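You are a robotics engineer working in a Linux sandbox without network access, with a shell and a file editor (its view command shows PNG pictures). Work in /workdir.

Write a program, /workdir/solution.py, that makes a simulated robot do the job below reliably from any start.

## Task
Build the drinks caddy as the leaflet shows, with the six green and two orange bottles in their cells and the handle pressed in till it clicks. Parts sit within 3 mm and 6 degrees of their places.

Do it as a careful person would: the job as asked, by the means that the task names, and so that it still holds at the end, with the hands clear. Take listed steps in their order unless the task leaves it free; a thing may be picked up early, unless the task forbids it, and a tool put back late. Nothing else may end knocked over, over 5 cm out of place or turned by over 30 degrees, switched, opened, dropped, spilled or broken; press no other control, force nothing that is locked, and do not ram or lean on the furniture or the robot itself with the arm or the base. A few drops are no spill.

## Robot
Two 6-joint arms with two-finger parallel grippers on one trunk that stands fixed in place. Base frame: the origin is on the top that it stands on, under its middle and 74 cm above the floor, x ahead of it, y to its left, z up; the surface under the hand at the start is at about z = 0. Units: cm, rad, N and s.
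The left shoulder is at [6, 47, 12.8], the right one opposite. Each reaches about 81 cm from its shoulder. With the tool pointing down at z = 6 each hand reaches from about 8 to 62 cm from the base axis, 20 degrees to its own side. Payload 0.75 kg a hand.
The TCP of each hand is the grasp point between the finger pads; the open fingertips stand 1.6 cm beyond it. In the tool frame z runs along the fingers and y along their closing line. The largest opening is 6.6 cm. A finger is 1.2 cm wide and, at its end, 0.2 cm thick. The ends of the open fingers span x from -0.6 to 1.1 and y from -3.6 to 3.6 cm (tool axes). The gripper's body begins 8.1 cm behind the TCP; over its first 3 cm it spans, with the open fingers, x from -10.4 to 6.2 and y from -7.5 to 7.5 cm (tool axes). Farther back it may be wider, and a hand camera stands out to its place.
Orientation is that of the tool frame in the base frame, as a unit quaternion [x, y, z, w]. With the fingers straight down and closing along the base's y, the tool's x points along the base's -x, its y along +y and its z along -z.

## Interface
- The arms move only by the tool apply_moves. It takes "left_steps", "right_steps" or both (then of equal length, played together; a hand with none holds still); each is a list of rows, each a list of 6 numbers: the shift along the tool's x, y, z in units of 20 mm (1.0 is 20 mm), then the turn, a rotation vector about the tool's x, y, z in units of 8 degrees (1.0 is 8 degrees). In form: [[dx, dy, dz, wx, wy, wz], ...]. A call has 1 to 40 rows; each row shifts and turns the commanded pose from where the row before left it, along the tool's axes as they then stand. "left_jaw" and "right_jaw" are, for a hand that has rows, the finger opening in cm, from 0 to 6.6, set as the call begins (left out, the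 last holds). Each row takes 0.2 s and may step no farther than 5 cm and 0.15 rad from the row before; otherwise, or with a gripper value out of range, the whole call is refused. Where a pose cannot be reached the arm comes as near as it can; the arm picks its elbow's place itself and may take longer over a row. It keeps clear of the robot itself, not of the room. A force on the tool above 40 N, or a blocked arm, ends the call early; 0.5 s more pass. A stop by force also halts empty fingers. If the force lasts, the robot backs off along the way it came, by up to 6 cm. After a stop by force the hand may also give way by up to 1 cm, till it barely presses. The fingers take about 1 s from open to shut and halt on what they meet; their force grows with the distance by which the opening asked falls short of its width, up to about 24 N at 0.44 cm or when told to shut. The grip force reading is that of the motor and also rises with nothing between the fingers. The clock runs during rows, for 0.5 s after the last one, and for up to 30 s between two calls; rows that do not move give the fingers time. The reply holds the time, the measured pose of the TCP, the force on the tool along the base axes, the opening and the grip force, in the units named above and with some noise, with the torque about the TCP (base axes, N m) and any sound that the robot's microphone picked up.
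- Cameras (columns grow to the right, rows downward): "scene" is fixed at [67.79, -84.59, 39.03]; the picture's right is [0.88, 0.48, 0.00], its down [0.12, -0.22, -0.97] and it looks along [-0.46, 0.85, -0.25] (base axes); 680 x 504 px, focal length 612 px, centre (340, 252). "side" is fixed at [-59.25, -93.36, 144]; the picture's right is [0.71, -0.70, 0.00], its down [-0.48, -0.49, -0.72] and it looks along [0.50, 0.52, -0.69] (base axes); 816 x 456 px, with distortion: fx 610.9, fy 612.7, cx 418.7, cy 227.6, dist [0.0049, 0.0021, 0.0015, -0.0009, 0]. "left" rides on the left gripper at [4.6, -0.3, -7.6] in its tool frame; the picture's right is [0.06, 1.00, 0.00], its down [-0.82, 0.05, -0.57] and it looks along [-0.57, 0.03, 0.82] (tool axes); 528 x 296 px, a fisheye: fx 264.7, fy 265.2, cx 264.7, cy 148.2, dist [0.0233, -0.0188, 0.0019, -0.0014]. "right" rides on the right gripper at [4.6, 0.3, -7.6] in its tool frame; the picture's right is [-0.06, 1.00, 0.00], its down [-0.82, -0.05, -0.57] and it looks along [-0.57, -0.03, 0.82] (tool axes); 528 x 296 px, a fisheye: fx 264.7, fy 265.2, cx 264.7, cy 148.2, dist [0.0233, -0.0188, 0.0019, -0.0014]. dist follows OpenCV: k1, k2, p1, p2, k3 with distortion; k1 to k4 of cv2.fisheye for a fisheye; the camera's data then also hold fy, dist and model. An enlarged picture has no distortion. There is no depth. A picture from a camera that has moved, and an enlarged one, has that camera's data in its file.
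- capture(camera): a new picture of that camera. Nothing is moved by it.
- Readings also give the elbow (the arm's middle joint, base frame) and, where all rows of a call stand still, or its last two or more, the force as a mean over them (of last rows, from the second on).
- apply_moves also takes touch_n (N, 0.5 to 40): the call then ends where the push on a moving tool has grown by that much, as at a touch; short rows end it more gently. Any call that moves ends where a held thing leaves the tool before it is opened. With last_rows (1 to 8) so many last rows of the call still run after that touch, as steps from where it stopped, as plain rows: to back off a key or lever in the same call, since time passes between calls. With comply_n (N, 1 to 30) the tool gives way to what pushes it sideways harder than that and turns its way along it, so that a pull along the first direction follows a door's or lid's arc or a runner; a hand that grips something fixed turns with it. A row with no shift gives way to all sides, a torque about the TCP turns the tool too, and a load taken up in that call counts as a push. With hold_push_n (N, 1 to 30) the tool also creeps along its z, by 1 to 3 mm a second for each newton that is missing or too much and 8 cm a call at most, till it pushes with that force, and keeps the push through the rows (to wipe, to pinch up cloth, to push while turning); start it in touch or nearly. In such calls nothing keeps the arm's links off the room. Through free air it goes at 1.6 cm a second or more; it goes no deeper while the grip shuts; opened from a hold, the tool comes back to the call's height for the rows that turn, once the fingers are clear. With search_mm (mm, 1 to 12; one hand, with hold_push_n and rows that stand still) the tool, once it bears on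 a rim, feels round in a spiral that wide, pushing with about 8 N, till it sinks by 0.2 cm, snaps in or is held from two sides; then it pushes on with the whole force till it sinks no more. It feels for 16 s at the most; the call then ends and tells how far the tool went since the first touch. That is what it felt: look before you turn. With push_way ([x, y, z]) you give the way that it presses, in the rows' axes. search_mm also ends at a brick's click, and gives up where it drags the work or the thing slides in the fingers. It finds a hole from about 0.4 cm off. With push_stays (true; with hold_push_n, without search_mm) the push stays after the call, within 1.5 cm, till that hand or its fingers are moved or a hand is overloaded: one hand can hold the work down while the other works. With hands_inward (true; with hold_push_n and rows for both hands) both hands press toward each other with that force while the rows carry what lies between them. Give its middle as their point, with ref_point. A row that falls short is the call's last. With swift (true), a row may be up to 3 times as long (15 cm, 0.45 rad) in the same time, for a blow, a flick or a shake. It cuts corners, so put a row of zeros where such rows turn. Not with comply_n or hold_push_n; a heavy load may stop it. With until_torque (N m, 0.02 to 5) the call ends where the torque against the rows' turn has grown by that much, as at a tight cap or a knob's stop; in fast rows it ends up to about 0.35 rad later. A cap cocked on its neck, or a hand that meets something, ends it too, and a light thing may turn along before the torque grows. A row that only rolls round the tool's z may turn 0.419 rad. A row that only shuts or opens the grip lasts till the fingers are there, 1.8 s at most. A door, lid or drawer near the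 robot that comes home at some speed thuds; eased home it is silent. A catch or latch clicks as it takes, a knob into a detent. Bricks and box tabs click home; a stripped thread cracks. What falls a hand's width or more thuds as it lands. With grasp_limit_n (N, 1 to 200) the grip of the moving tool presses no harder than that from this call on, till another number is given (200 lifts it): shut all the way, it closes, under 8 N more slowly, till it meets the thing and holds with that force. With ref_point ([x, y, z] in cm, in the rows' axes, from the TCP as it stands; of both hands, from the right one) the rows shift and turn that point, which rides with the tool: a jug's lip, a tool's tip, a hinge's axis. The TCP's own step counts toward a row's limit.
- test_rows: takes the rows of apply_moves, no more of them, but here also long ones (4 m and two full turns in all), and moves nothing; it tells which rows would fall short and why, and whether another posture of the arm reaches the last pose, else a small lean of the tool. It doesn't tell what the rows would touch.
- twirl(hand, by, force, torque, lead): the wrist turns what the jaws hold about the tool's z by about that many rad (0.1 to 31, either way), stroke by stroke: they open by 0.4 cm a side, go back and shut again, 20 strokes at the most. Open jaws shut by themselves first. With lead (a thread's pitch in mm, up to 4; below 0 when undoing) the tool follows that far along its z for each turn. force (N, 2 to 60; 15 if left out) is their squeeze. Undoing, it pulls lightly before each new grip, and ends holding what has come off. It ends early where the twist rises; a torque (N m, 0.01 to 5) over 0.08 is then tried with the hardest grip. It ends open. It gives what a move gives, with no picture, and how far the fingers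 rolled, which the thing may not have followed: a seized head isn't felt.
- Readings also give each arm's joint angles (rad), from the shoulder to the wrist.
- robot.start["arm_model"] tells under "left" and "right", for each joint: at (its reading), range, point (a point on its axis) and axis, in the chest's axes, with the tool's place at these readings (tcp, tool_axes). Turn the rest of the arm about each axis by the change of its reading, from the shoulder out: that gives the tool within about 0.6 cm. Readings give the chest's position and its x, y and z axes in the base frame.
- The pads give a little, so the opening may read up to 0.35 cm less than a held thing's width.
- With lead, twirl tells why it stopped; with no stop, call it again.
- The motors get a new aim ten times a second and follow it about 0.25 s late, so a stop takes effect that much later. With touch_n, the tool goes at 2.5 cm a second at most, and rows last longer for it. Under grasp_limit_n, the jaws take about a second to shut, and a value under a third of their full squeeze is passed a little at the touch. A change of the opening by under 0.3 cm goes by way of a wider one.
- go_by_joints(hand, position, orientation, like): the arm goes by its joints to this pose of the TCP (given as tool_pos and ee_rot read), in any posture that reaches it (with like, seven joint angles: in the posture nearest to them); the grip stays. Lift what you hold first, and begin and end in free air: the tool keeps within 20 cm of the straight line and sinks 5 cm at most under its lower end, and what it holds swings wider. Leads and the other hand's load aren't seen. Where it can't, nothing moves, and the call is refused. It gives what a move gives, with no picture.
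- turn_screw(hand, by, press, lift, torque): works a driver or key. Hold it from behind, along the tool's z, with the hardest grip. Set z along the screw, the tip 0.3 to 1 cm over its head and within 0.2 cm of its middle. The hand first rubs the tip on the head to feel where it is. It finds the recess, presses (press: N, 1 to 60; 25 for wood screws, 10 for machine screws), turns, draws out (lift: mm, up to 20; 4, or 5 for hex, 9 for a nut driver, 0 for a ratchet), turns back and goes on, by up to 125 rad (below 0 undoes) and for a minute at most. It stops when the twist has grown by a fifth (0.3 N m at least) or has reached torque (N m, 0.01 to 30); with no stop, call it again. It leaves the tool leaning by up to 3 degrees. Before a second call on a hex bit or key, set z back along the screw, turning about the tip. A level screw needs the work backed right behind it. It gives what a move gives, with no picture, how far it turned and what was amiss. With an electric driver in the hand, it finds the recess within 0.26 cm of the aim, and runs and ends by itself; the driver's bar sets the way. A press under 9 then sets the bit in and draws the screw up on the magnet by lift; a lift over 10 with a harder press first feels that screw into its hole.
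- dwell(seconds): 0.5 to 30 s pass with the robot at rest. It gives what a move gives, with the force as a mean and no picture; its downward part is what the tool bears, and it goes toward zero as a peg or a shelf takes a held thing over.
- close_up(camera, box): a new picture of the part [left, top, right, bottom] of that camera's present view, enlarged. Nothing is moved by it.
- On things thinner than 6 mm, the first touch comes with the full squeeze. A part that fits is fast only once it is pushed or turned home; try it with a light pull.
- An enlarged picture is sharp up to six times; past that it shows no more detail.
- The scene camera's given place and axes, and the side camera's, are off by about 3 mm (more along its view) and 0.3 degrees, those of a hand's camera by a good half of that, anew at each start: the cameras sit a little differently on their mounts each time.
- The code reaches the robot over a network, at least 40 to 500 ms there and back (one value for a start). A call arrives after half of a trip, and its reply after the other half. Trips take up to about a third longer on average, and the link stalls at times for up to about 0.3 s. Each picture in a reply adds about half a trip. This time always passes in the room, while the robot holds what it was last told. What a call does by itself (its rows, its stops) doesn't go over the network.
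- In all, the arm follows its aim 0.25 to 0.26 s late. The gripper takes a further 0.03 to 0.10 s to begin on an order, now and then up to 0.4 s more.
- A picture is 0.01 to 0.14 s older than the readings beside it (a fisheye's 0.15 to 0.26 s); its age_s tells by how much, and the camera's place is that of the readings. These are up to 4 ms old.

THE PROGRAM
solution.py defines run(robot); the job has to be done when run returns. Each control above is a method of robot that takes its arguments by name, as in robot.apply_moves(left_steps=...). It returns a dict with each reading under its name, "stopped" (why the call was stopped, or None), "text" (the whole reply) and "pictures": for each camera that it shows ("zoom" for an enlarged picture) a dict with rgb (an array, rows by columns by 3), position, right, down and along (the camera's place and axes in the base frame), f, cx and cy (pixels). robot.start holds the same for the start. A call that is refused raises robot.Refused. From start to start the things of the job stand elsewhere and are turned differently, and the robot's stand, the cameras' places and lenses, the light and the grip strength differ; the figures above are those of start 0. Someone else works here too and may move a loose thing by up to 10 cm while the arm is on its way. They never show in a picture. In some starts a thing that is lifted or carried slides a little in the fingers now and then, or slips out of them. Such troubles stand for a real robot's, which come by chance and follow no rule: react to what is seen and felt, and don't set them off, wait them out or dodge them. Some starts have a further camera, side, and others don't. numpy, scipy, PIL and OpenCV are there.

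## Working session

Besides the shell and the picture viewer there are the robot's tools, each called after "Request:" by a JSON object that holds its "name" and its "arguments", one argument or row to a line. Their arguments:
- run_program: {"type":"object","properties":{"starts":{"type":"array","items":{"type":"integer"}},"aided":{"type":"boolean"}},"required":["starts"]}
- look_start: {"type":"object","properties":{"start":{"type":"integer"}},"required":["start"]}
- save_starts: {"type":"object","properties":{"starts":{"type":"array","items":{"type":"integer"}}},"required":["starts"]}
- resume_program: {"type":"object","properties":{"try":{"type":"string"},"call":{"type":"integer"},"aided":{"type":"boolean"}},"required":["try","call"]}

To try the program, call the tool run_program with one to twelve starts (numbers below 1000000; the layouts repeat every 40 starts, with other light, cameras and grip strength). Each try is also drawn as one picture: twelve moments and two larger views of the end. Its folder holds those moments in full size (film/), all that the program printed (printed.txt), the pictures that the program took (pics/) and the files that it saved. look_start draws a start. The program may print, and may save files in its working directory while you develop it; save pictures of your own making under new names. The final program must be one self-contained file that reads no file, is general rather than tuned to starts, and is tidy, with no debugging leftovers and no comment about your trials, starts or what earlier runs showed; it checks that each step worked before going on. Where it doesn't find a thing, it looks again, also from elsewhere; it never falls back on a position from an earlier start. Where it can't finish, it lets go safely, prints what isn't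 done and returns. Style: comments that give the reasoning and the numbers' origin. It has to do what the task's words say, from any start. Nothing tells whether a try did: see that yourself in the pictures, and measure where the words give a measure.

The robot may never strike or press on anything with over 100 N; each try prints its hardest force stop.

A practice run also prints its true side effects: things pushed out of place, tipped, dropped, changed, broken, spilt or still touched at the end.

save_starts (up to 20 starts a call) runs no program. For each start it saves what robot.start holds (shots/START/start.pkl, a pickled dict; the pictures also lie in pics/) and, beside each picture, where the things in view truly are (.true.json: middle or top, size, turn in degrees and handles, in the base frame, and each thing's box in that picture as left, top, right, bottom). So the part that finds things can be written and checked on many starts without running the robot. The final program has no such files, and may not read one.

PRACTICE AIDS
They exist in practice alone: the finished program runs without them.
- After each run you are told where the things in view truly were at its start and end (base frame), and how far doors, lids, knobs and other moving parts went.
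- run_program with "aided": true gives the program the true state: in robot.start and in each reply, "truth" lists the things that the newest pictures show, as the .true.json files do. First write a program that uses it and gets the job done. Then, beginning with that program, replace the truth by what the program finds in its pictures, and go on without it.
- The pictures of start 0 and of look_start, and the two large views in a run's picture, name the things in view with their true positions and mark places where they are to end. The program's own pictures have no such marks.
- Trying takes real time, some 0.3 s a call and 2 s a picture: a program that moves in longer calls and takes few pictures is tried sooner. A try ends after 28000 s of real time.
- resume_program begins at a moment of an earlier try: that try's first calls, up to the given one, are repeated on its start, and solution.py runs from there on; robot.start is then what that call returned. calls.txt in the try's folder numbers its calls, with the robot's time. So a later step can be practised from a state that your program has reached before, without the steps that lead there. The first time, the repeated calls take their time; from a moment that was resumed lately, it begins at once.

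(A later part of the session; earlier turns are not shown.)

```bash
cd /workdir && cat src/a_* src/b_*
```

```text
import collections
import contextlib
import itertools

import cv2
import numpy as np
from scipy.optimize import linear_sum_assignment
from scipy.spatial.distance import cdist
from scipy.spatial.transform import Rotation

# --------------------------------------------------------------------------
# Geometry. Lengths are in cm, angles in rad; a pose is a 4 x 4 matrix.
# --------------------------------------------------------------------------

DEG = np.pi / 180
X, Y, Z = np.eye(3)
norm, inverse = np.linalg.norm, np.linalg.inv


def turn(vector):
    """Rotation matrix of a rotation vector, or of each of many."""
    return Rotation.from_rotvec(vector).as_matrix()


def turn_about(axis, angles):
    return turn(np.multiply.outer(angles, axis))


def turn_vector(matrix):
    return Rotation.from_matrix(matrix).as_rotvec()


def pose(place=(0, 0, 0), axes=(X, Y, Z)):
    out = np.zeros(np.broadcast_shapes(np.shape(place)[:-1], np.shape(axes)[:-2]) + (4, 4))
    out[..., :3, :3], out[..., :3, 3], out[..., 3, 3] = axes, place, 1
    return out


def flat_pose(x, y, yaw, z=0.0):
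    return pose((x, y, z), turn_about(Z, yaw))


def yaw_of(frame):
    return np.arctan2(frame[1, 0], frame[0, 0])


def apply(frame, points):
    """Points carried out of a frame, or out of each of many."""
    place = frame[:3, 3] if frame.ndim == 2 else frame[:, None, :3, 3]
    return np.asarray(points, float) @ np.swapaxes(frame[..., :3, :3], -1, -2) + place


def moved_balls(frame, balls):
    return np.c_[apply(frame, balls[:, :3]), balls[:, 3]]


def shifted(frame, shift):
    """The pose moved along the base axes."""
    return pose(frame[..., :3, 3] + shift, frame[..., :3, :3])


def twist_pose(twist):
    """Pose of a twist: three shifts, then a rotation vector."""
    return pose(twist[:3], turn(twist[3:6]))


def twist_of(frame):
    return np.r_[frame[:3, 3], turn_vector(frame[:3, :3])]


def adjoint(frame):
    """Carries a small twist from the frame's own axes to its parent's."""
    out = np.zeros((6, 6))
    out[:3, :3] = out[3:, 3:] = frame[:3, :3]
    out[:3, 3:] = np.cross(frame[:3, 3], frame[:3, :3].T).T
    return out


def blend(first, second, share):
    """The pose a share of the way from the first to the second."""
    swing = turn_vector(first[:3, :3].T @ second[:3, :3])
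    return pose(first[:3, 3] + share * (second[:3, 3] - first[:3, 3]),
                first[:3, :3] @ turn(share * swing))


def unit(vectors):
    vectors = np.asarray(vectors, float)
    return vectors / np.maximum(norm(vectors, axis=-1, keepdims=True), 1e-9)


def wrap(angle, period=2 * np.pi):
    return (angle + period / 2) % period - period / 2


# --------------------------------------------------------------------------
# The shapes of the things, measured in enlarged pictures. Each has its origin
# in the middle of its foot, x along its length and z up.
# --------------------------------------------------------------------------

BOARD = 0.8                     # caddy walls and floor, base plates of the holders
FLOOR = 1.1                     # top of the caddy's floor, which stands on small feet
RIM = 6.6                       # top of the caddy's walls
SOCKET_TOP = 7.0
PLATE_HEIGHT = 7.0              # a divider
PLATE_THICKNESS = 0.6
LONG_HALF, SHORT_HALF = 12.45, 6.05
PITCH = 6.4                     # from cell to cell
RACK_PLACES = (9.0, -9.0, -3.0, 3.0)    # y in the rack: the long divider, the short ones
BOTTLE_HEIGHT, BOTTLE_RADIUS, CAP_RADIUS = 15.2, 2.7, 1.52
HANDLE_HEIGHT = 20.7
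BAR_LEVEL = 19.45               # middle of the handle's bar over its feet
LEG_X = 13.85                   # middle of a handle leg and of a socket
SOCKET_FLOOR = 3.1
EDGE_STEP = 0.2                 # spacing of the points on a modelled edge
CREASE, CONTOUR, STRIPE = range(3)      # between two faces, against the background, a pale printed line


def box(x, y, z, colour, bevel=0.06, drawn=True):
    """A box from three ranges; one that is not drawn only hides and blocks."""
    limits = np.sort(np.array([x, y, z], float), axis=1)
    return limits[:, 0], limits[:, 1], colour, bevel, drawn


class Outline:
    """Points on the edges of a shape as one eye sees them."""

    def __init__(self, points, along, outward, kind, edge, colour):
        self.points, self.along, self.outward = np.broadcast_arrays(points, along, outward)
        self.kind, self.edge, self.colour = (np.broadcast_to(field, len(points)) for field in (kind, edge, colour))

    def __getitem__(self, keep):
        return Outline(*(field[keep] for field in vars(self).values()))

    def __len__(self):
        return len(self.points)

    def __add__(self, other):
        return Outline(*map(np.concatenate, zip(vars(self).values(), vars(other).values())))


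class Edges:
    """Rounded edges, each between two faces."""

    def __init__(self, edges):
        """edges: (points, normal of one face, normal of the other, bevel, colour)."""
        self.points = np.vstack([e[0] for e in edges])
        self.face_a, self.face_b = (
            np.vstack([np.broadcast_to(unit(e[k]), e[0].shape) for e in edges]) for k in (1, 2))
        counts = [len(e[0]) for e in edges]
        self.bevel = np.repeat([e[3] for e in edges], counts)[:, None]
        self.colour = np.repeat([e[4] for e in edges], counts)
        self.edge = np.repeat(np.arange(len(edges)), counts)
        self.along = unit(np.cross(self.face_a, self.face_b))

    def outline(self, eye):
        to_eye = unit(eye - self.points)
        facing = np.sort([(to_eye * self.face_a).sum(1), (to_eye * self.face_b).sum(1)], axis=0)
        corner = self.face_a + self.face_b
        outward = unit(np.cross(self.along, to_eye))
        outward *= np.where((outward * corner).sum(1) < 0, -1, 1)[:, None]
        contour = facing[0] < 0
        # A rounded edge shows where the ray grazes it, or else in its middle.
        bulge = np.where(contour[:, None], outward, unit(corner))
        points = self.points + self.bevel * (bulge - corner)
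        # Beside a face seen nearly edge on, a crease merges with the contour.
        keep = (facing[1] > 0) & (contour | (facing[0] > 0.12))
        return Outline(points, self.along, outward, np.where(contour, CONTOUR, CREASE), self.edge, self.colour)[keep]


def line_points(first, last):
    first, last = np.asarray(first, float), np.asarray(last, float)
    count = max(1, int(norm(last - first) / EDGE_STEP))
    return first + (np.arange(count)[:, None] + 0.5) / count * (last - first)


def filling_balls(low, high, spacing=2.0):
    """A grid of balls (x, y, z, radius) that fills a box out to its corners."""
    radius = (high - low).min() / 2
    lines = [np.linspace(a + radius, b - radius, 1 + int((b - a - 2 * radius) / spacing + 0.7))
             for a, b in zip(low, high)]
    return np.array(list(itertools.product(*lines, [radius])))


class BoxShape:
    """A thing made of boxes."""

    slop = 0.015                        # how far an edge may show from where it is modelled

    def __init__(self, boxes, period=np.pi):
        self.period = period            # the turn about z after which it looks the same
        self.low = np.array([b[0] for b in boxes])
        self.high = np.array([b[1] for b in boxes])
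        self.colour = boxes[0][2]
        self.middle = (self.low.min(0) + self.high.max(0)) / 2
        self.half = self.high.max(0) - self.middle
        self.balls = np.vstack([filling_balls(low, high) for low, high in zip(self.low, self.high)])
        edges = []
        for (low, high, colour, bevel, drawn), axis, sign_a, sign_b in itertools.product(
                boxes, range(3), (-1, 1), (-1, 1)):
            along, face_a, face_b = np.roll(np.eye(3), -axis, axis=0) * [[1], [sign_a], [sign_b]]
            half = (high - low) / 2
            middle = low + half * (1 + face_a + face_b)
            points = line_points(middle - along * half, middle + along * half)
            # Where another box joins on, there is no edge.
            joined = np.minimum(self.distance(points + 0.04 * face_a - 0.02 * face_b),
                                self.distance(points + 0.04 * face_b - 0.02 * face_a)) < 0
            if drawn and not joined.all():
                edges.append((points[~joined], face_a, face_b, bevel, colour))
        self.edges = Edges(edges) if edges else None

    def outline(self, eye):
        outline = self.edges.outline(eye)
        return outline[~self.hides(eye, outline.points, shrink=0.07, spare=0.5)]

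    def distance(self, points):
        """Signed distance from the surface."""
        points = points[..., None, :]
        beyond = np.maximum(self.low - points, points - self.high)
        return (norm(np.maximum(beyond, 0), axis=-1) + np.minimum(beyond.max(-1), 0)).min(-1)

    def hides(self, eye, points, shrink=0.0, spare=0.1):
        """Which points lie behind the shape, by more than the spare length."""
        ray = (points - eye)[:, None, :] + 1e-9
        near, far = (self.low + shrink - eye) / ray, (self.high - shrink - eye) / ray
        enter, leave = np.minimum(near, far).max(2), np.maximum(near, far).min(2)
        return ((enter < leave) & (leave > 0) & (enter < 1 - spare / norm(ray, axis=2))).any(1)


class BottleShape:
    """A bottle; its glass hardly shows, so its label, its cap and the foot of the drink are outlined."""

    DRUMS = np.array([(BOTTLE_RADIUS, 0.0, 10.6), (2.35, 10.6, 11.7), (1.9, 11.7, 12.6),
                      (CAP_RADIUS, 12.6, BOTTLE_HEIGHT)])          # radius, foot, top
    SIDES = ((BOTTLE_RADIUS, 1.4, 9.1), (CAP_RADIUS, 13.8, 15.1))  # label and cap
    STRIPE_LEVEL = 9.25
    slop = 0.028
    period = 15 * DEG                   # any turn would do; grips are tried in these steps
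    middle = np.array([0, 0, BOTTLE_HEIGHT / 2])
    half = np.array([BOTTLE_RADIUS, BOTTLE_RADIUS, BOTTLE_HEIGHT / 2])
    balls = np.array([(0, 0, z, BOTTLE_RADIUS) for z in (2.7, 4.5, 6.3, 8.1)] + [(0, 0, 10.5, 2.2), (0, 0, 14.0, 1.5)]
                     + [(1.8 * np.cos(a), 1.8 * np.sin(a), 0.9, 0.9) for a in np.arange(8) * np.pi / 4])

    def __init__(self, colour):
        self.colour = colour
        edges = []
        for radius, level, face, bevel in ((CAP_RADIUS, BOTTLE_HEIGHT, Z, 0.12), (2.5, 0.2, -Z, 0.3)):
            angles = np.linspace(0, 2 * np.pi, 4 * int(1.6 * radius / EDGE_STEP), endpoint=False)
            for arc in np.split(angles, 4):
                radial = np.c_[np.cos(arc), np.sin(arc), 0 * arc]
                edges.append((radius * radial + level * Z, radial, face, bevel, colour))
        self.edges = Edges(edges)

    def outline(self, eye):
        outline = self.edges.outline(eye)
        for number, ((radius, foot, top), sign) in enumerate(itertools.product(self.SIDES, (-1, 1))):
            # The ray grazes a drum along one of its straight lines.
            if radius < 0.9 * norm(eye[:2]):
                radial = turn(sign * np.arccos(radius / norm(eye[:2])) * Z) @ unit(eye * (1, 1, 0))
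                points = line_points(radius * radial + foot * Z, radius * radial + top * Z)
                outline += Outline(points, Z, radial, CONTOUR, 8 + number, self.colour)
        angles = np.arange(0, 2 * np.pi, EDGE_STEP / BOTTLE_RADIUS)
        radial, along, _ = turn_about(Z, angles).transpose(2, 0, 1)
        points = BOTTLE_RADIUS * radial + self.STRIPE_LEVEL * Z
        outline += Outline(points, along, Z, STRIPE, 14 + angles.astype(int), self.colour)[
            (unit(eye - points) * radial).sum(1) > 0.05]
        return outline[~self.hides(eye, outline.points, shrink=0.3, spare=0.8)]

    def distance(self, points):
        radius, foot, top = self.DRUMS.T
        across = norm(points[..., :2], axis=-1)[..., None] - radius
        along = np.maximum(foot - points[..., 2:], points[..., 2:] - top)
        return (np.hypot(np.maximum(across, 0), np.maximum(along, 0))
                + np.minimum(np.maximum(across, along), 0)).min(-1)

    def hides(self, eye, points, shrink=0.0, spare=0.1):
        radius, foot, top = self.DRUMS.T
        ray = points - eye + 1e-9
        flat = (ray[:, :2] ** 2).sum(1)[:, None]
        nearest = -(ray[:, :2] @ eye[:2])[:, None] / flat
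        chord = nearest ** 2 - (eye[:2] @ eye[:2] - (radius - shrink) ** 2) / flat
        half = np.sqrt(np.maximum(chord, 0))
        lower, upper = (foot + shrink - eye[2]) / ray[:, 2:], (top - shrink - eye[2]) / ray[:, 2:]
        enter = np.maximum(nearest - half, np.minimum(lower, upper))
        leave = np.minimum(nearest + half, np.maximum(lower, upper))
        return ((enter < leave) & (leave > 0) & (enter < 1 - spare / norm(ray, axis=1)[:, None])).any(1)


def caddy_shape():
    """An open box, 25 x 12.2 inside, with pairs of ribs for the dividers and a socket at each end."""
    boxes = [box((-13.3, 13.3), (-6.9, 6.9), (FLOOR - BOARD, FLOOR), "brown")]
    wall = (FLOOR, RIM)
    for s in (-1, 1):
        boxes += [box((-13.3, 13.3), (6.1 * s, 6.9 * s), wall, "brown"),
                  box((12.5 * s, 13.3 * s), (-6.1, 6.1), wall, "brown"),
                  box((13.3 * s, 14.68 * s), (-1.33, 1.33), (2.6, SOCKET_TOP), "black", 0.03)]
        for rib in (np.array([0.35, 0.75]), np.array([-0.35, -0.75])):
            boxes.append(box((12.1 * s, 12.5 * s), rib, wall, "brown", drawn=False))
            boxes += [box(x + rib, (5.7 * s, 6.1 * s), wall, "brown", drawn=False) for x in (-PITCH, 0, PITCH)]
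    return BoxShape(boxes)


def divider_shape(half, slots, slots_up):
    """A plate with slots 0.73 wide through half its height."""
    thick = (-PLATE_THICKNESS / 2, PLATE_THICKNESS / 2)
    lower, upper = (0, PLATE_HEIGHT / 2), (PLATE_HEIGHT / 2, PLATE_HEIGHT)
    cuts = np.r_[-half, np.add.outer(slots, (-0.365, 0.365)).ravel(), half].reshape(-1, 2)
    return BoxShape([box((-half, half), thick, lower if slots_up else upper, "wood")]
                    + [box(x, thick, upper if slots_up else lower, "wood") for x in cuts])


def rack_shape():
    pegs = [box((x - 0.7, x + 0.7), (y + 0.38 * s, y + 0.98 * s), (BOARD, 2.6), "wood", drawn=False)
            for x, y, s in itertools.product((-4.2, 4.2), RACK_PLACES, (-1, 1))]
    return BoxShape([box((-7, 7), (-11, 11), (0, BOARD), "wood")] + pegs, 2 * np.pi)


def handle_shape():
    legs = [box((s * (LEG_X - 0.5), s * (LEG_X + 0.5)), (-1, 1), (0, HANDLE_HEIGHT), "black") for s in (-1, 1)]
    bar = box((0.5 - LEG_X, LEG_X - 0.5), (-0.9, 0.9), (BAR_LEVEL - 0.9, BAR_LEVEL + 0.9), "wood", 0.4)
    return BoxShape(legs + [bar])


def stand_shape():
    cheeks = [box((x - 1.5, x + 1.5), (1.08 * s, 1.88 * s), (BOARD, 4.0), "wood", drawn=False)
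              for x, s in itertools.product((-LEG_X, LEG_X), (-1, 1))]
    return BoxShape([box((-16.5, 16.5), (-3.5, 3.5), (0, BOARD), "wood")] + cheeks)


def leaflet_shape():
    """A sheet 42 wide on a wedge 19.3 deep and 26.5 high that rises along x, as a flight of steps."""
    return BoxShape([box((19.3 * (share - 0.5), 9.65), (-21, 21), (26.5 * share, 26.5 * (share + 1 / 12)),
                         "white", drawn=False) for share in np.arange(12) / 12])
```

```bash
cd /workdir && cat src/c_* src/d_* src/e_*
```

```text
# --------------------------------------------------------------------------
# Pictures, and fitting a shape's outline to the edges in one
# --------------------------------------------------------------------------

class Lens:
    """Maps points in a camera's frame (right, down, along) to pixels."""

    def __init__(self, picture):
        self.height, self.width = picture["rgb"].shape[:2]
        self.focus = np.array([picture["f"], picture.get("fy", picture["f"])])
        # The given centre counts from a pixel's corner, arrays from its middle.
        self.centre = np.array([picture["cx"], picture["cy"]]) - 0.5
        self.model = picture.get("model")
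        self.dist = picture.get("dist")

    def project(self, points):
        depth = np.maximum(points[..., 2:], 1e-3)
        flat = points[..., :2] / depth
        if self.model == "fisheye":
            radius = np.maximum(norm(flat, axis=-1, keepdims=True), 1e-9)
            angle = np.arctan(radius)
            flat = flat * angle / radius * np.polyval(np.r_[self.dist[::-1], 1], angle ** 2)
        elif self.dist is not None:
            k1, k2, p1, p2, k3 = self.dist
            flat = np.clip(flat, -2, 2)
            square = (flat ** 2).sum(-1, keepdims=True)
            skew = np.array([p2, p1])
            flat = flat * (np.polyval([k3, k2, k1, 1], square) + 2 * (flat @ skew)[..., None]) + square * skew
        return flat * self.focus + self.centre

    def shows(self, pixels, border=3):
        return ((pixels >= border) & (pixels < np.array([self.width, self.height]) - 1 - border)).all(-1)

    def box_round(self, pixels, margin):
        """A box to enlarge, within the six times that are sharp; None if it would gain little."""
        size = np.array([self.width, self.height])
        span = np.clip(np.ptp(pixels, axis=0) + 2 * margin, self.width / 6, size)
        span = np.minimum(np.maximum(span, 0.6 * span.max()), size)
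        corner = np.clip((pixels.min(0) + pixels.max(0) - span) / 2, 0, size - span)
        return [int(value) for value in np.r_[corner, corner + span]] if span[0] < 0.7 * self.width else None


def sample(image, pixels):
    """Values of an image at an M x N x 2 array of pixel positions."""
    return cv2.remap(image, np.ascontiguousarray(pixels, np.float32), None, cv2.INTER_LINEAR,
                     borderMode=cv2.BORDER_REPLICATE)


def ramp(values, zero, one):
    return np.clip((values - zero) / (one - zero), 0, 1)


def tints(rgb):
    """Log ratios red/green and green/blue, which shade and exposure leave alone."""
    logs = np.log(rgb + 6.0)
    return logs[..., :2] - logs[..., 1:]


class Picture:
    """A picture with maps of how well each pixel suits each colour."""

    def __init__(self, picture, table_tint):
        self.lens = Lens(picture)
        # Blur mixes amounts of light, which go about with the square of a pixel's value;
        # only in those terms does an edge stay where it is.
        self.light = cv2.GaussianBlur(np.asarray(picture["rgb"], np.float32) ** 2, (0, 0), 0.7)
        self.rgb = np.sqrt(self.light)
        grey = self.rgb.mean(2)
        self.bright = np.percentile(grey[::4, ::4], 92)
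        # Tints count from the table's, which takes out the camera's colour cast.
        red, yellow = np.moveaxis(tints(self.rgb) - np.float32(table_tint), 2, 0)
        light = grey / self.bright
        # In these terms pale wood lies along rust = 0.03 and the caddy along rust = 0.18; orange
        # is as warm as the caddy's shaded parts, but lighter.
        warm, rust = red + yellow, red - 0.52 * yellow
        plain = ramp(np.abs(red), 0.2, 0.1)
        self.colours = {
            "green": ramp(-red, 0.12, 0.35),
            "orange": np.maximum(ramp(red, 0.2, 0.35) * ramp(warm * light, 0.18, 0.36), ramp(red, 0.5, 0.7)),
            "brown": ramp(rust, 0.05, 0.12) * ramp(warm, 0.08, 0.2) * ramp(warm * light, 0.55, 0.35),
            "wood": ramp(np.abs(rust - 0.03), 0.12, 0.06) * ramp(warm, 0.06, 0.16) * ramp(warm, 0.8, 0.6),
            "black": plain * ramp(light, 0.5, 0.32),
            "white": plain * ramp(light, 0.35, 0.5) * ramp(-warm, 0.05, 0.11),
            "table": plain * ramp(light, 0.35, 0.5) * ramp(np.abs(warm), 0.11, 0.05),
        }

    def edges_across(self, pixels, normals, outline, reach, stride):
        """Looks for edges along each normal, up to reach steps of stride pixels either way.

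        Gives, for each point and step, how clear an edge there is (0 to 1) and its offset in pixels.
        """
        steps = np.arange(-reach - 2, reach + 3) * stride
        line = pixels[:, None] + steps[:, None] * normals[:, None]
        aside = normals[:, None, ::-1] * [1, -1] * max(stride, 1.2)
        light = self.light if stride <= 1 else cv2.GaussianBlur(self.light, (0, 0), 0.5 * stride)
        left, middle, right = (sample(light, line + k * aside) for k in (-1, 0, 1))
        profile = (left + middle + right) / 3
        slope = norm(profile[:, 2:] - profile[:, :-2], axis=2)
        # A stripe is no step but a narrow peak, plainest in blue.
        stripe = outline.kind[:, None] == STRIPE
        peaks = cv2.morphologyEx(cv2.blur(profile[..., 2], (3, 1)), cv2.MORPH_TOPHAT, np.ones((1, 13)))
        slope = np.where(stripe, 2 * peaks[:, 1:-1], slope)
        before, here, after = slope[:, :-2], slope[:, 1:-1], slope[:, 2:]
        peak = (here >= before) & (here > after)
        offsets = steps[2:-2] + stride * peak * (before - after) / np.minimum(2 * (before + after) - 4 * here, -1e-6)
        # Clear means a step of a tenth in brightness, running the way the model's edge runs.
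        level = np.sqrt(norm(profile[:, 2:-2], axis=2)) + 1
        contrast = (here / (2 * level * (level + 0.23 * self.bright))) ** 2
        crossing = norm(left - right, axis=2)[:, 2:-2] / (here + 1e-6)
        clear = peak * contrast / (contrast + 0.045 ** 2) * ramp(crossing, 0.9, 0.4)
        for colour in set(outline.colour):
            mine = outline.colour == colour
            suits = sample(self.colours[colour], line[mine])
            inside = np.maximum(suits[:, :-4], suits[:, 1:-3])
            outside = np.maximum(suits[:, 4:], suits[:, 3:-1])
            clear[mine] *= 0.1 + 0.9 * np.choose(outline.kind[mine, None],
                                                 (np.minimum(inside, outside), inside, suits.max(1, keepdims=True)))
        return clear, offsets


class Trace:
    """A shape's visible outline at one pose in a picture, and how it moves with that pose."""

    def __init__(self, lens, shape, placed, hidden, spacing=4.0):
        outline = shape.outline(inverse(placed)[:3, 3])
        outline = outline[lens.shows(lens.project(apply(placed, outline.points)))]
        pixels = lens.project(apply(placed, outline.points))
        motion = np.stack([lens.project(apply(placed, outline.points + 0.01 * axis)) - pixels
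                           for axis in (X, Y, Z)], axis=2) / 0.01
        along = np.einsum("npk,nk->np", motion, outline.along)
        # Thin the points out to an even spacing in the picture.
        marks = np.cumsum(norm(along, axis=1)) * EDGE_STEP // spacing
        keep = np.flatnonzero(np.diff(marks, prepend=0) > 0)
        keep = keep[~hidden(outline.points[keep])]
        self.outline, self.pixels, motion = outline[keep], pixels[keep], motion[keep]
        normals = unit(along[keep, ::-1] * [1, -1])
        gain = np.einsum("np,npk->nk", normals, motion)
        sign = np.where((gain * self.outline.outward).sum(1) < 0, -1, 1)[:, None]
        self.normals, gain = normals * sign, gain * sign
        self.slop = shape.slop * norm(gain, axis=1)             # in pixels
        self.jacobian = np.c_[gain, np.cross(self.outline.points, gain)]

    def weights(self, found):
        """Inverse variances; the points of one edge share a bias, so together they count as less than one."""
        count = np.bincount(self.outline.edge, found)[self.outline.edge]
        bias = np.hypot(0.3, self.slop * np.where(self.outline.kind == CREASE, 2, 1))
        return found / (0.7 ** 2 + 2 * count * bias ** 2)


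class Match:
    """The pose that a picture gives a shape, with the information it holds on it."""

    def __init__(self, placed, information, pull, support, count):
        self.placed, self.information, self.pull = placed, information, pull
        self.support, self.count = support, count


def nearest_edges(clear, offsets, expected, width):
    """For each point, the clearest edge near its expected offset: weight and offset."""
    weight = clear * np.exp(-0.5 * ((offsets - expected[:, None]) / width[:, None]) ** 2)
    best = weight.argmax(1)[:, None]
    return np.take_along_axis(weight, best, 1)[:, 0], np.take_along_axis(offsets, best, 1)[:, 0]


def settle(trace, clear, offsets, twist, prior, prior_twist, widths):
    """Least squares on the nearest edges, with a tolerance that narrows from pass to pass."""
    for width in widths:
        found, target = nearest_edges(clear, offsets, trace.jacobian @ twist, np.hypot(width, 2 * trace.slop))
        weighted = trace.jacobian.T * trace.weights(found)
        information = weighted @ trace.jacobian
        twist = np.linalg.solve(information + prior, weighted @ target + prior @ prior_twist)
    return twist, found, information, weighted @ target


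def likely_twists(picture, trace, spread, rng, draws=1500):
    """Searches the whole spread of a pose for the places where most of the outline lies on edges.

    Each draw pins the least certain point to one of the edges near it, which
    narrows down the other points, and goes on so till all are pinned.
    """
    jacobian, prior = trace.jacobian, np.linalg.inv(spread)
    sigma = np.sqrt(np.einsum("nk,kl,nl->n", jacobian, spread, jacobian))
    span = 3 * np.percentile(sigma, 90) + 3
    stride = max(1.0, span / 50)
    reach = int(span / stride)
    clear, offsets = picture.edges_across(trace.pixels, trace.normals, trace.outline, reach, stride)
    soft = np.pad(cv2.GaussianBlur(clear, (7, 1), 1.2), ((0, 0), (1, 1)))
    best = [np.zeros(6)]
    for _ in range(6):
        twists, left = np.zeros((draws // 6, 6)), spread.copy()
        for _ in range(9):
            variance = np.einsum("nk,kl,nl->n", jacobian, left, jacobian)
            point = np.argmax(variance * rng.random(len(variance)) ** 2 * clear.max(1))
            total = variance[point] + (0.7 * stride) ** 2
            gap = offsets[point] - (twists @ jacobian[point])[:, None]
            odds = np.cumsum((clear[point] ** 2 + 0.002) * np.exp(-0.5 * gap ** 2 / total) + 1e-30, axis=1)
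            chosen = (odds < rng.random((len(odds), 1)) * odds[:, -1:]).sum(1)
            gain = left @ jacobian[point] / total
            twists += gap[np.arange(len(gap)), chosen][:, None] * gain
            left -= np.outer(gain, gain) * total
        columns = np.clip(np.rint(twists @ jacobian.T / stride).astype(int) + reach + 1, 0, 2 * reach + 2)
        best += list(twists[np.argsort(-soft[np.arange(len(soft)), columns].sum(1))[:2]])
    results = [settle(trace, clear, offsets, twist, prior, np.zeros(6), stride * np.array([2.5, 1.8, 1.2]))[:2]
               for twist in best]
    results.sort(key=lambda r: 0.5 * r[0] @ prior @ r[0] - r[1].sum())
    distinct = []
    for twist, _ in results:
        if all(np.abs(jacobian @ (twist - other)).max() > 3 * stride for other in distinct):
            distinct.append(twist)
    return distinct[:3], stride


def match_outline(picture, shape, expected, spread, hidden):
    """Fits a shape near its expected pose in the camera's frame; None if too little of it is in view.

    spread is the covariance of that pose in the shape's own axes, and hidden
    tells which points of the shape lie behind other things.
    """
    trace = Trace(picture.lens, shape, expected, hidden)
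    if len(trace.pixels) < 12:
        return None
    prior = np.linalg.inv(spread)
    starts, stride = likely_twists(picture, trace, spread, np.random.default_rng(0))
    best, best_score = None, -np.inf
    for twist in starts:
        placed = expected
        for widths in ((3.0 * stride, 2.0 * stride, 1.5), (1.8, 1.2, 1.0)):
            placed = placed @ twist_pose(twist)
            trace = Trace(picture.lens, shape, placed, hidden)
            if len(trace.pixels) < 12:
                break
            clear, offsets = picture.edges_across(trace.pixels, trace.normals, trace.outline, int(2.5 * widths[0]), 1.0)
            back = twist_of(inverse(placed) @ expected)
            twist, found, information, pull = settle(trace, clear, offsets, np.zeros(6), prior, back, widths)
        else:
            score = (found - 0.2).sum() - 0.5 * (twist - back) @ prior @ (twist - back)
            if score > best_score:
                best_score = score
                best = Match(placed @ twist_pose(twist), information, pull - information @ twist,
                             found.mean(), len(found))
    return best


# --------------------------------------------------------------------------
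# The arms' kinematics and bulk
# --------------------------------------------------------------------------

class Kinematics:
    """A waist, a shoulder, an elbow and a ball wrist (roll, pitch, roll), taken from the arm model.

    Places count from the shoulder. Angles are those of the readings without the
    unused third one, with the left arm's mirrored joints counted like the right's.
    """

    USED = [0, 1, 3, 4, 5, 6]

    def __init__(self, model, chest):
        points = np.array(model["point"])[self.USED] + chest
        self.shoulder = points[1]
        self.upper, self.fore = norm(points[2] - points[1]), norm(points[4] - points[2])
        self.hand = norm(np.array(model["tcp"]) + chest - points[4])
        mirror = np.sign(model["axis"][0][2])
        self.signs = np.array([mirror, 1, 1, mirror, 1, mirror])
        at = self.angles(model["at"])
        upper = turn(-at[0] * Z) @ (points[2] - points[1])
        self.crook = np.arctan2(upper[0], upper[2]) - at[1]     # the elbow sits ahead of the upper arm
        self.limits = np.array(model["range"])[self.USED]
        # The robot won't quite straighten its elbow, and the rolls of a straight wrist would spin.
        self.limits[2, 0], self.limits[4, 0] = self.crook + 0.2, 0.2

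    def angles(self, reading):
        return np.array(reading)[self.USED] * self.signs

    def slack(self, angles):
        """How far the nearest joint limit is; below 0, the angles are out of reach."""
        return np.minimum(angles - self.limits[:, 0], self.limits[:, 1] - angles).min(-1)

    def solve(self, tool):
        """Joint angles for a tool pose, or for each of many."""
        wrist = tool[..., :3, 3] - self.hand * tool[..., :3, 2]
        span = norm(wrist, axis=-1)
        waist, line = np.arctan2(wrist[..., 1], wrist[..., 0]), np.arccos(wrist[..., 2] / span)
        gap = self.upper ** 2 - self.fore ** 2
        upper = line - np.arccos(np.clip((span ** 2 + gap) / (2 * self.upper * span), -1, 1))
        fore = line + np.arccos(np.clip((span ** 2 - gap) / (2 * self.fore * span), -1, 1))
        bend = turn_about(Y, -fore) @ turn_about(Z, -waist) @ tool[..., :3, :3]
        return np.stack([waist, upper - self.crook, fore - upper + self.crook,
                         np.arctan2(bend[..., 1, 2], bend[..., 0, 2]), np.arccos(np.clip(bend[..., 2, 2], -1, 1)),
                         np.arctan2(bend[..., 2, 1], -bend[..., 2, 0])], axis=-1)

    def chain(self, angles):
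        """The tool's pose, a point on each joint's axis, and the axes."""
        lengths = (0, self.upper, self.fore, 0, self.hand, 0)
        angles = angles + np.array([0, self.crook, -self.crook, 0, 0, 0])
        frame, place, points, axes = np.eye(3), np.zeros_like(angles[..., :3]), [], []
        for angle, axis, length in zip(angles.T, (Z, Y, Y, Z, Y, Z), lengths):
            frame = frame @ turn_about(axis, angle)
            points.append(place)
            axes.append(frame @ axis)
            place = place + length * frame[..., 2]
        return pose(place, frame), np.array(points), np.array(axes)

    def jacobian(self, angles):
        """The tool's twist, in its own axes, for each joint's turn."""
        tool, points, axes = self.chain(angles)
        return np.c_[np.cross(axes, tool[:3, 3] - points) @ tool[:3, :3], axes @ tool[:3, :3]].T


# The gripper as balls (x, y, z, radius) in the tool frame, measured in pictures.
FINGER_BALLS = np.array([           # y counts from the finger's inner face
    (-0.1, 0.15, 1.3, 0.35), (0.5, 0.15, 1.3, 0.35), (-0.4, 0.35, 0.5, 0.5), (0.55, 0.4, 0.5, 0.55),
    (-0.6, 0.65, -0.6, 0.75), (0.65, 0.7, -0.6, 0.8), (-0.9, 1.0, -2.0, 1.1), (0.7, 1.15, -2.0, 1.1),
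    (-1.2, 1.4, -3.7, 1.4), (0.95, 1.6, -3.7, 1.4), (-1.5, 1.6, -5.6, 1.7), (1.2, 1.9, -5.4, 1.7)])
HAND_BALLS = np.array(
    [(-0.5, y, -8.9, 2.3) for y in (-6, -3, 0, 3, 6)]                           # the fingers' rail
    + [(5.05, 0, -8.6, 1.7), (3.0, 0, -10.0, 1.8), (-1.7, 0, -12.0, 3.8),       # camera, its bracket, motor
       (-7.2, 0, -12.6, 2.9), (-10.0, 0, -12.0, 3.0),                           # second camera
       (0, 0, -16.3, 4.0), (0, 0, -20.0, 4.2)])                                 # wrist
LINK_RADII = [3.8] * 6 + [4.6] + [3.2] * 4 + [4.0]      # forearm to elbow, upper arm to its corner


def hand_balls(opening):
    finger = FINGER_BALLS + (0, opening / 2, 0, 0)
    return np.vstack([finger, finger * (1, -1, 1, 1), HAND_BALLS])


# --------------------------------------------------------------------------
# One Kalman filter holds everything uncertain: where the things are, where
# the cameras sit, and how the arms differ from their readings. Every outline
# matched in a picture thus also calibrates the arm that carries the camera.
# --------------------------------------------------------------------------

class Estimator:
    def __init__(self):
        self.nodes, self.covariance = [], np.zeros((0, 0))

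    def enrol(self, node):
        self.nodes.append(node)
        self.covariance = np.pad(self.covariance, (0, 6))
        return slice(6 * len(self.nodes) - 6, 6 * len(self.nodes))

    def snapshot(self):
        return self.covariance.copy(), [dict(vars(node)) for node in self.nodes]

    def restore(self, snapshot):
        self.covariance = snapshot[0].copy()
        for node, state in zip(self.nodes, snapshot[1]):
            vars(node).update(state)

    def relation(self, viewer, node):
        """A node's pose in a viewer's frame, that pose's Jacobian and its covariance."""
        placed = inverse(viewer.pose) @ node.pose
        jacobian = node.jacobian() - adjoint(inverse(placed)) @ viewer.jacobian()
        return placed, jacobian, jacobian @ self.covariance @ jacobian.T

    def update(self, viewer, node, match):
        """Takes in a match; iterated, since the first corrections are some degrees."""
        done = np.zeros(len(self.covariance))
        for _ in range(3):
            placed, jacobian, spread = self.relation(viewer, node)
            gap = twist_of(inverse(match.placed) @ placed) - jacobian @ done
            gain = self.covariance @ jacobian.T @ inverse(np.eye(6) + match.information @ spread)
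            step = gain @ (match.pull - match.information @ gap) - done
            for other in self.nodes:
                other.correct(step[other.slot])
            done += step
        left = self.covariance - gain @ match.information @ jacobian @ self.covariance
        self.covariance = (left + left.T) / 2


class Node:
    """A pose relative to a parent; its error is a twist in its own axes."""

    known = True

    def __init__(self, estimator, local, sigma, parent=None):
        self.estimator, self.slot = estimator, estimator.enrol(self)
        self.reset(local, sigma, parent)

    def reset(self, local, sigma, parent=None):
        self.local, self.parent = local, parent
        self.estimator.covariance[self.slot] = self.estimator.covariance[:, self.slot] = 0
        self.loosen(sigma)

    def loosen(self, sigma):
        self.estimator.covariance[self.slot, self.slot] += np.diag(np.square(sigma))

    @property
    def pose(self):
        return self.parent.pose @ self.local if self.parent else self.local

    def jacobian(self):
        """How the pose's twist depends on the filter's state."""
        if self.parent:
            out = adjoint(inverse(self.local)) @ self.parent.jacobian()
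        else:
            out = np.zeros((6, len(self.estimator.covariance)))
        out[:, self.slot] = self.own_jacobian()
        return out

    def own_jacobian(self):
        return np.eye(6)

    def correct(self, step):
        self.local = self.local @ twist_pose(step)


class Tool(Node):
    """The tool's true pose; its six errors are the offsets of the joints from their readings."""

    def __init__(self, estimator, kinematics):
        # The tool lies 2 to 6 degrees off its reading, mostly through the wrist.
        shoulder = Node(estimator, pose(kinematics.shoulder), evenly(0.25, 0.005))
        super().__init__(estimator, None, (0.015, 0.012, 0.012, 0.045, 0.04, 0.05), shoulder)
        self.kinematics, self.angles, self.offsets = kinematics, np.zeros(6), np.zeros(6)

    def read(self, angles):
        self.angles = angles
        self.local = self.kinematics.chain(angles + self.offsets)[0]

    def own_jacobian(self):
        return self.kinematics.jacobian(self.angles + self.offsets)

    def correct(self, step):
        self.offsets = self.offsets + step
        self.read(self.angles)


def evenly(shift, angle):
    """Uncertainty of a pose that is free in all ways."""
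    return np.repeat((shift, angle), 3)


def standing(shift, yaw):
    """Uncertainty of a thing that stands on a level top."""
    return np.array((shift, shift, 0.02, 0.002, 0.002, yaw))


def gripped(shift, swing):
    """Uncertainty of a thing between flat pads that close along its y."""
    return np.array((shift, 0.04, shift, 0.008, swing, 0.008))
```

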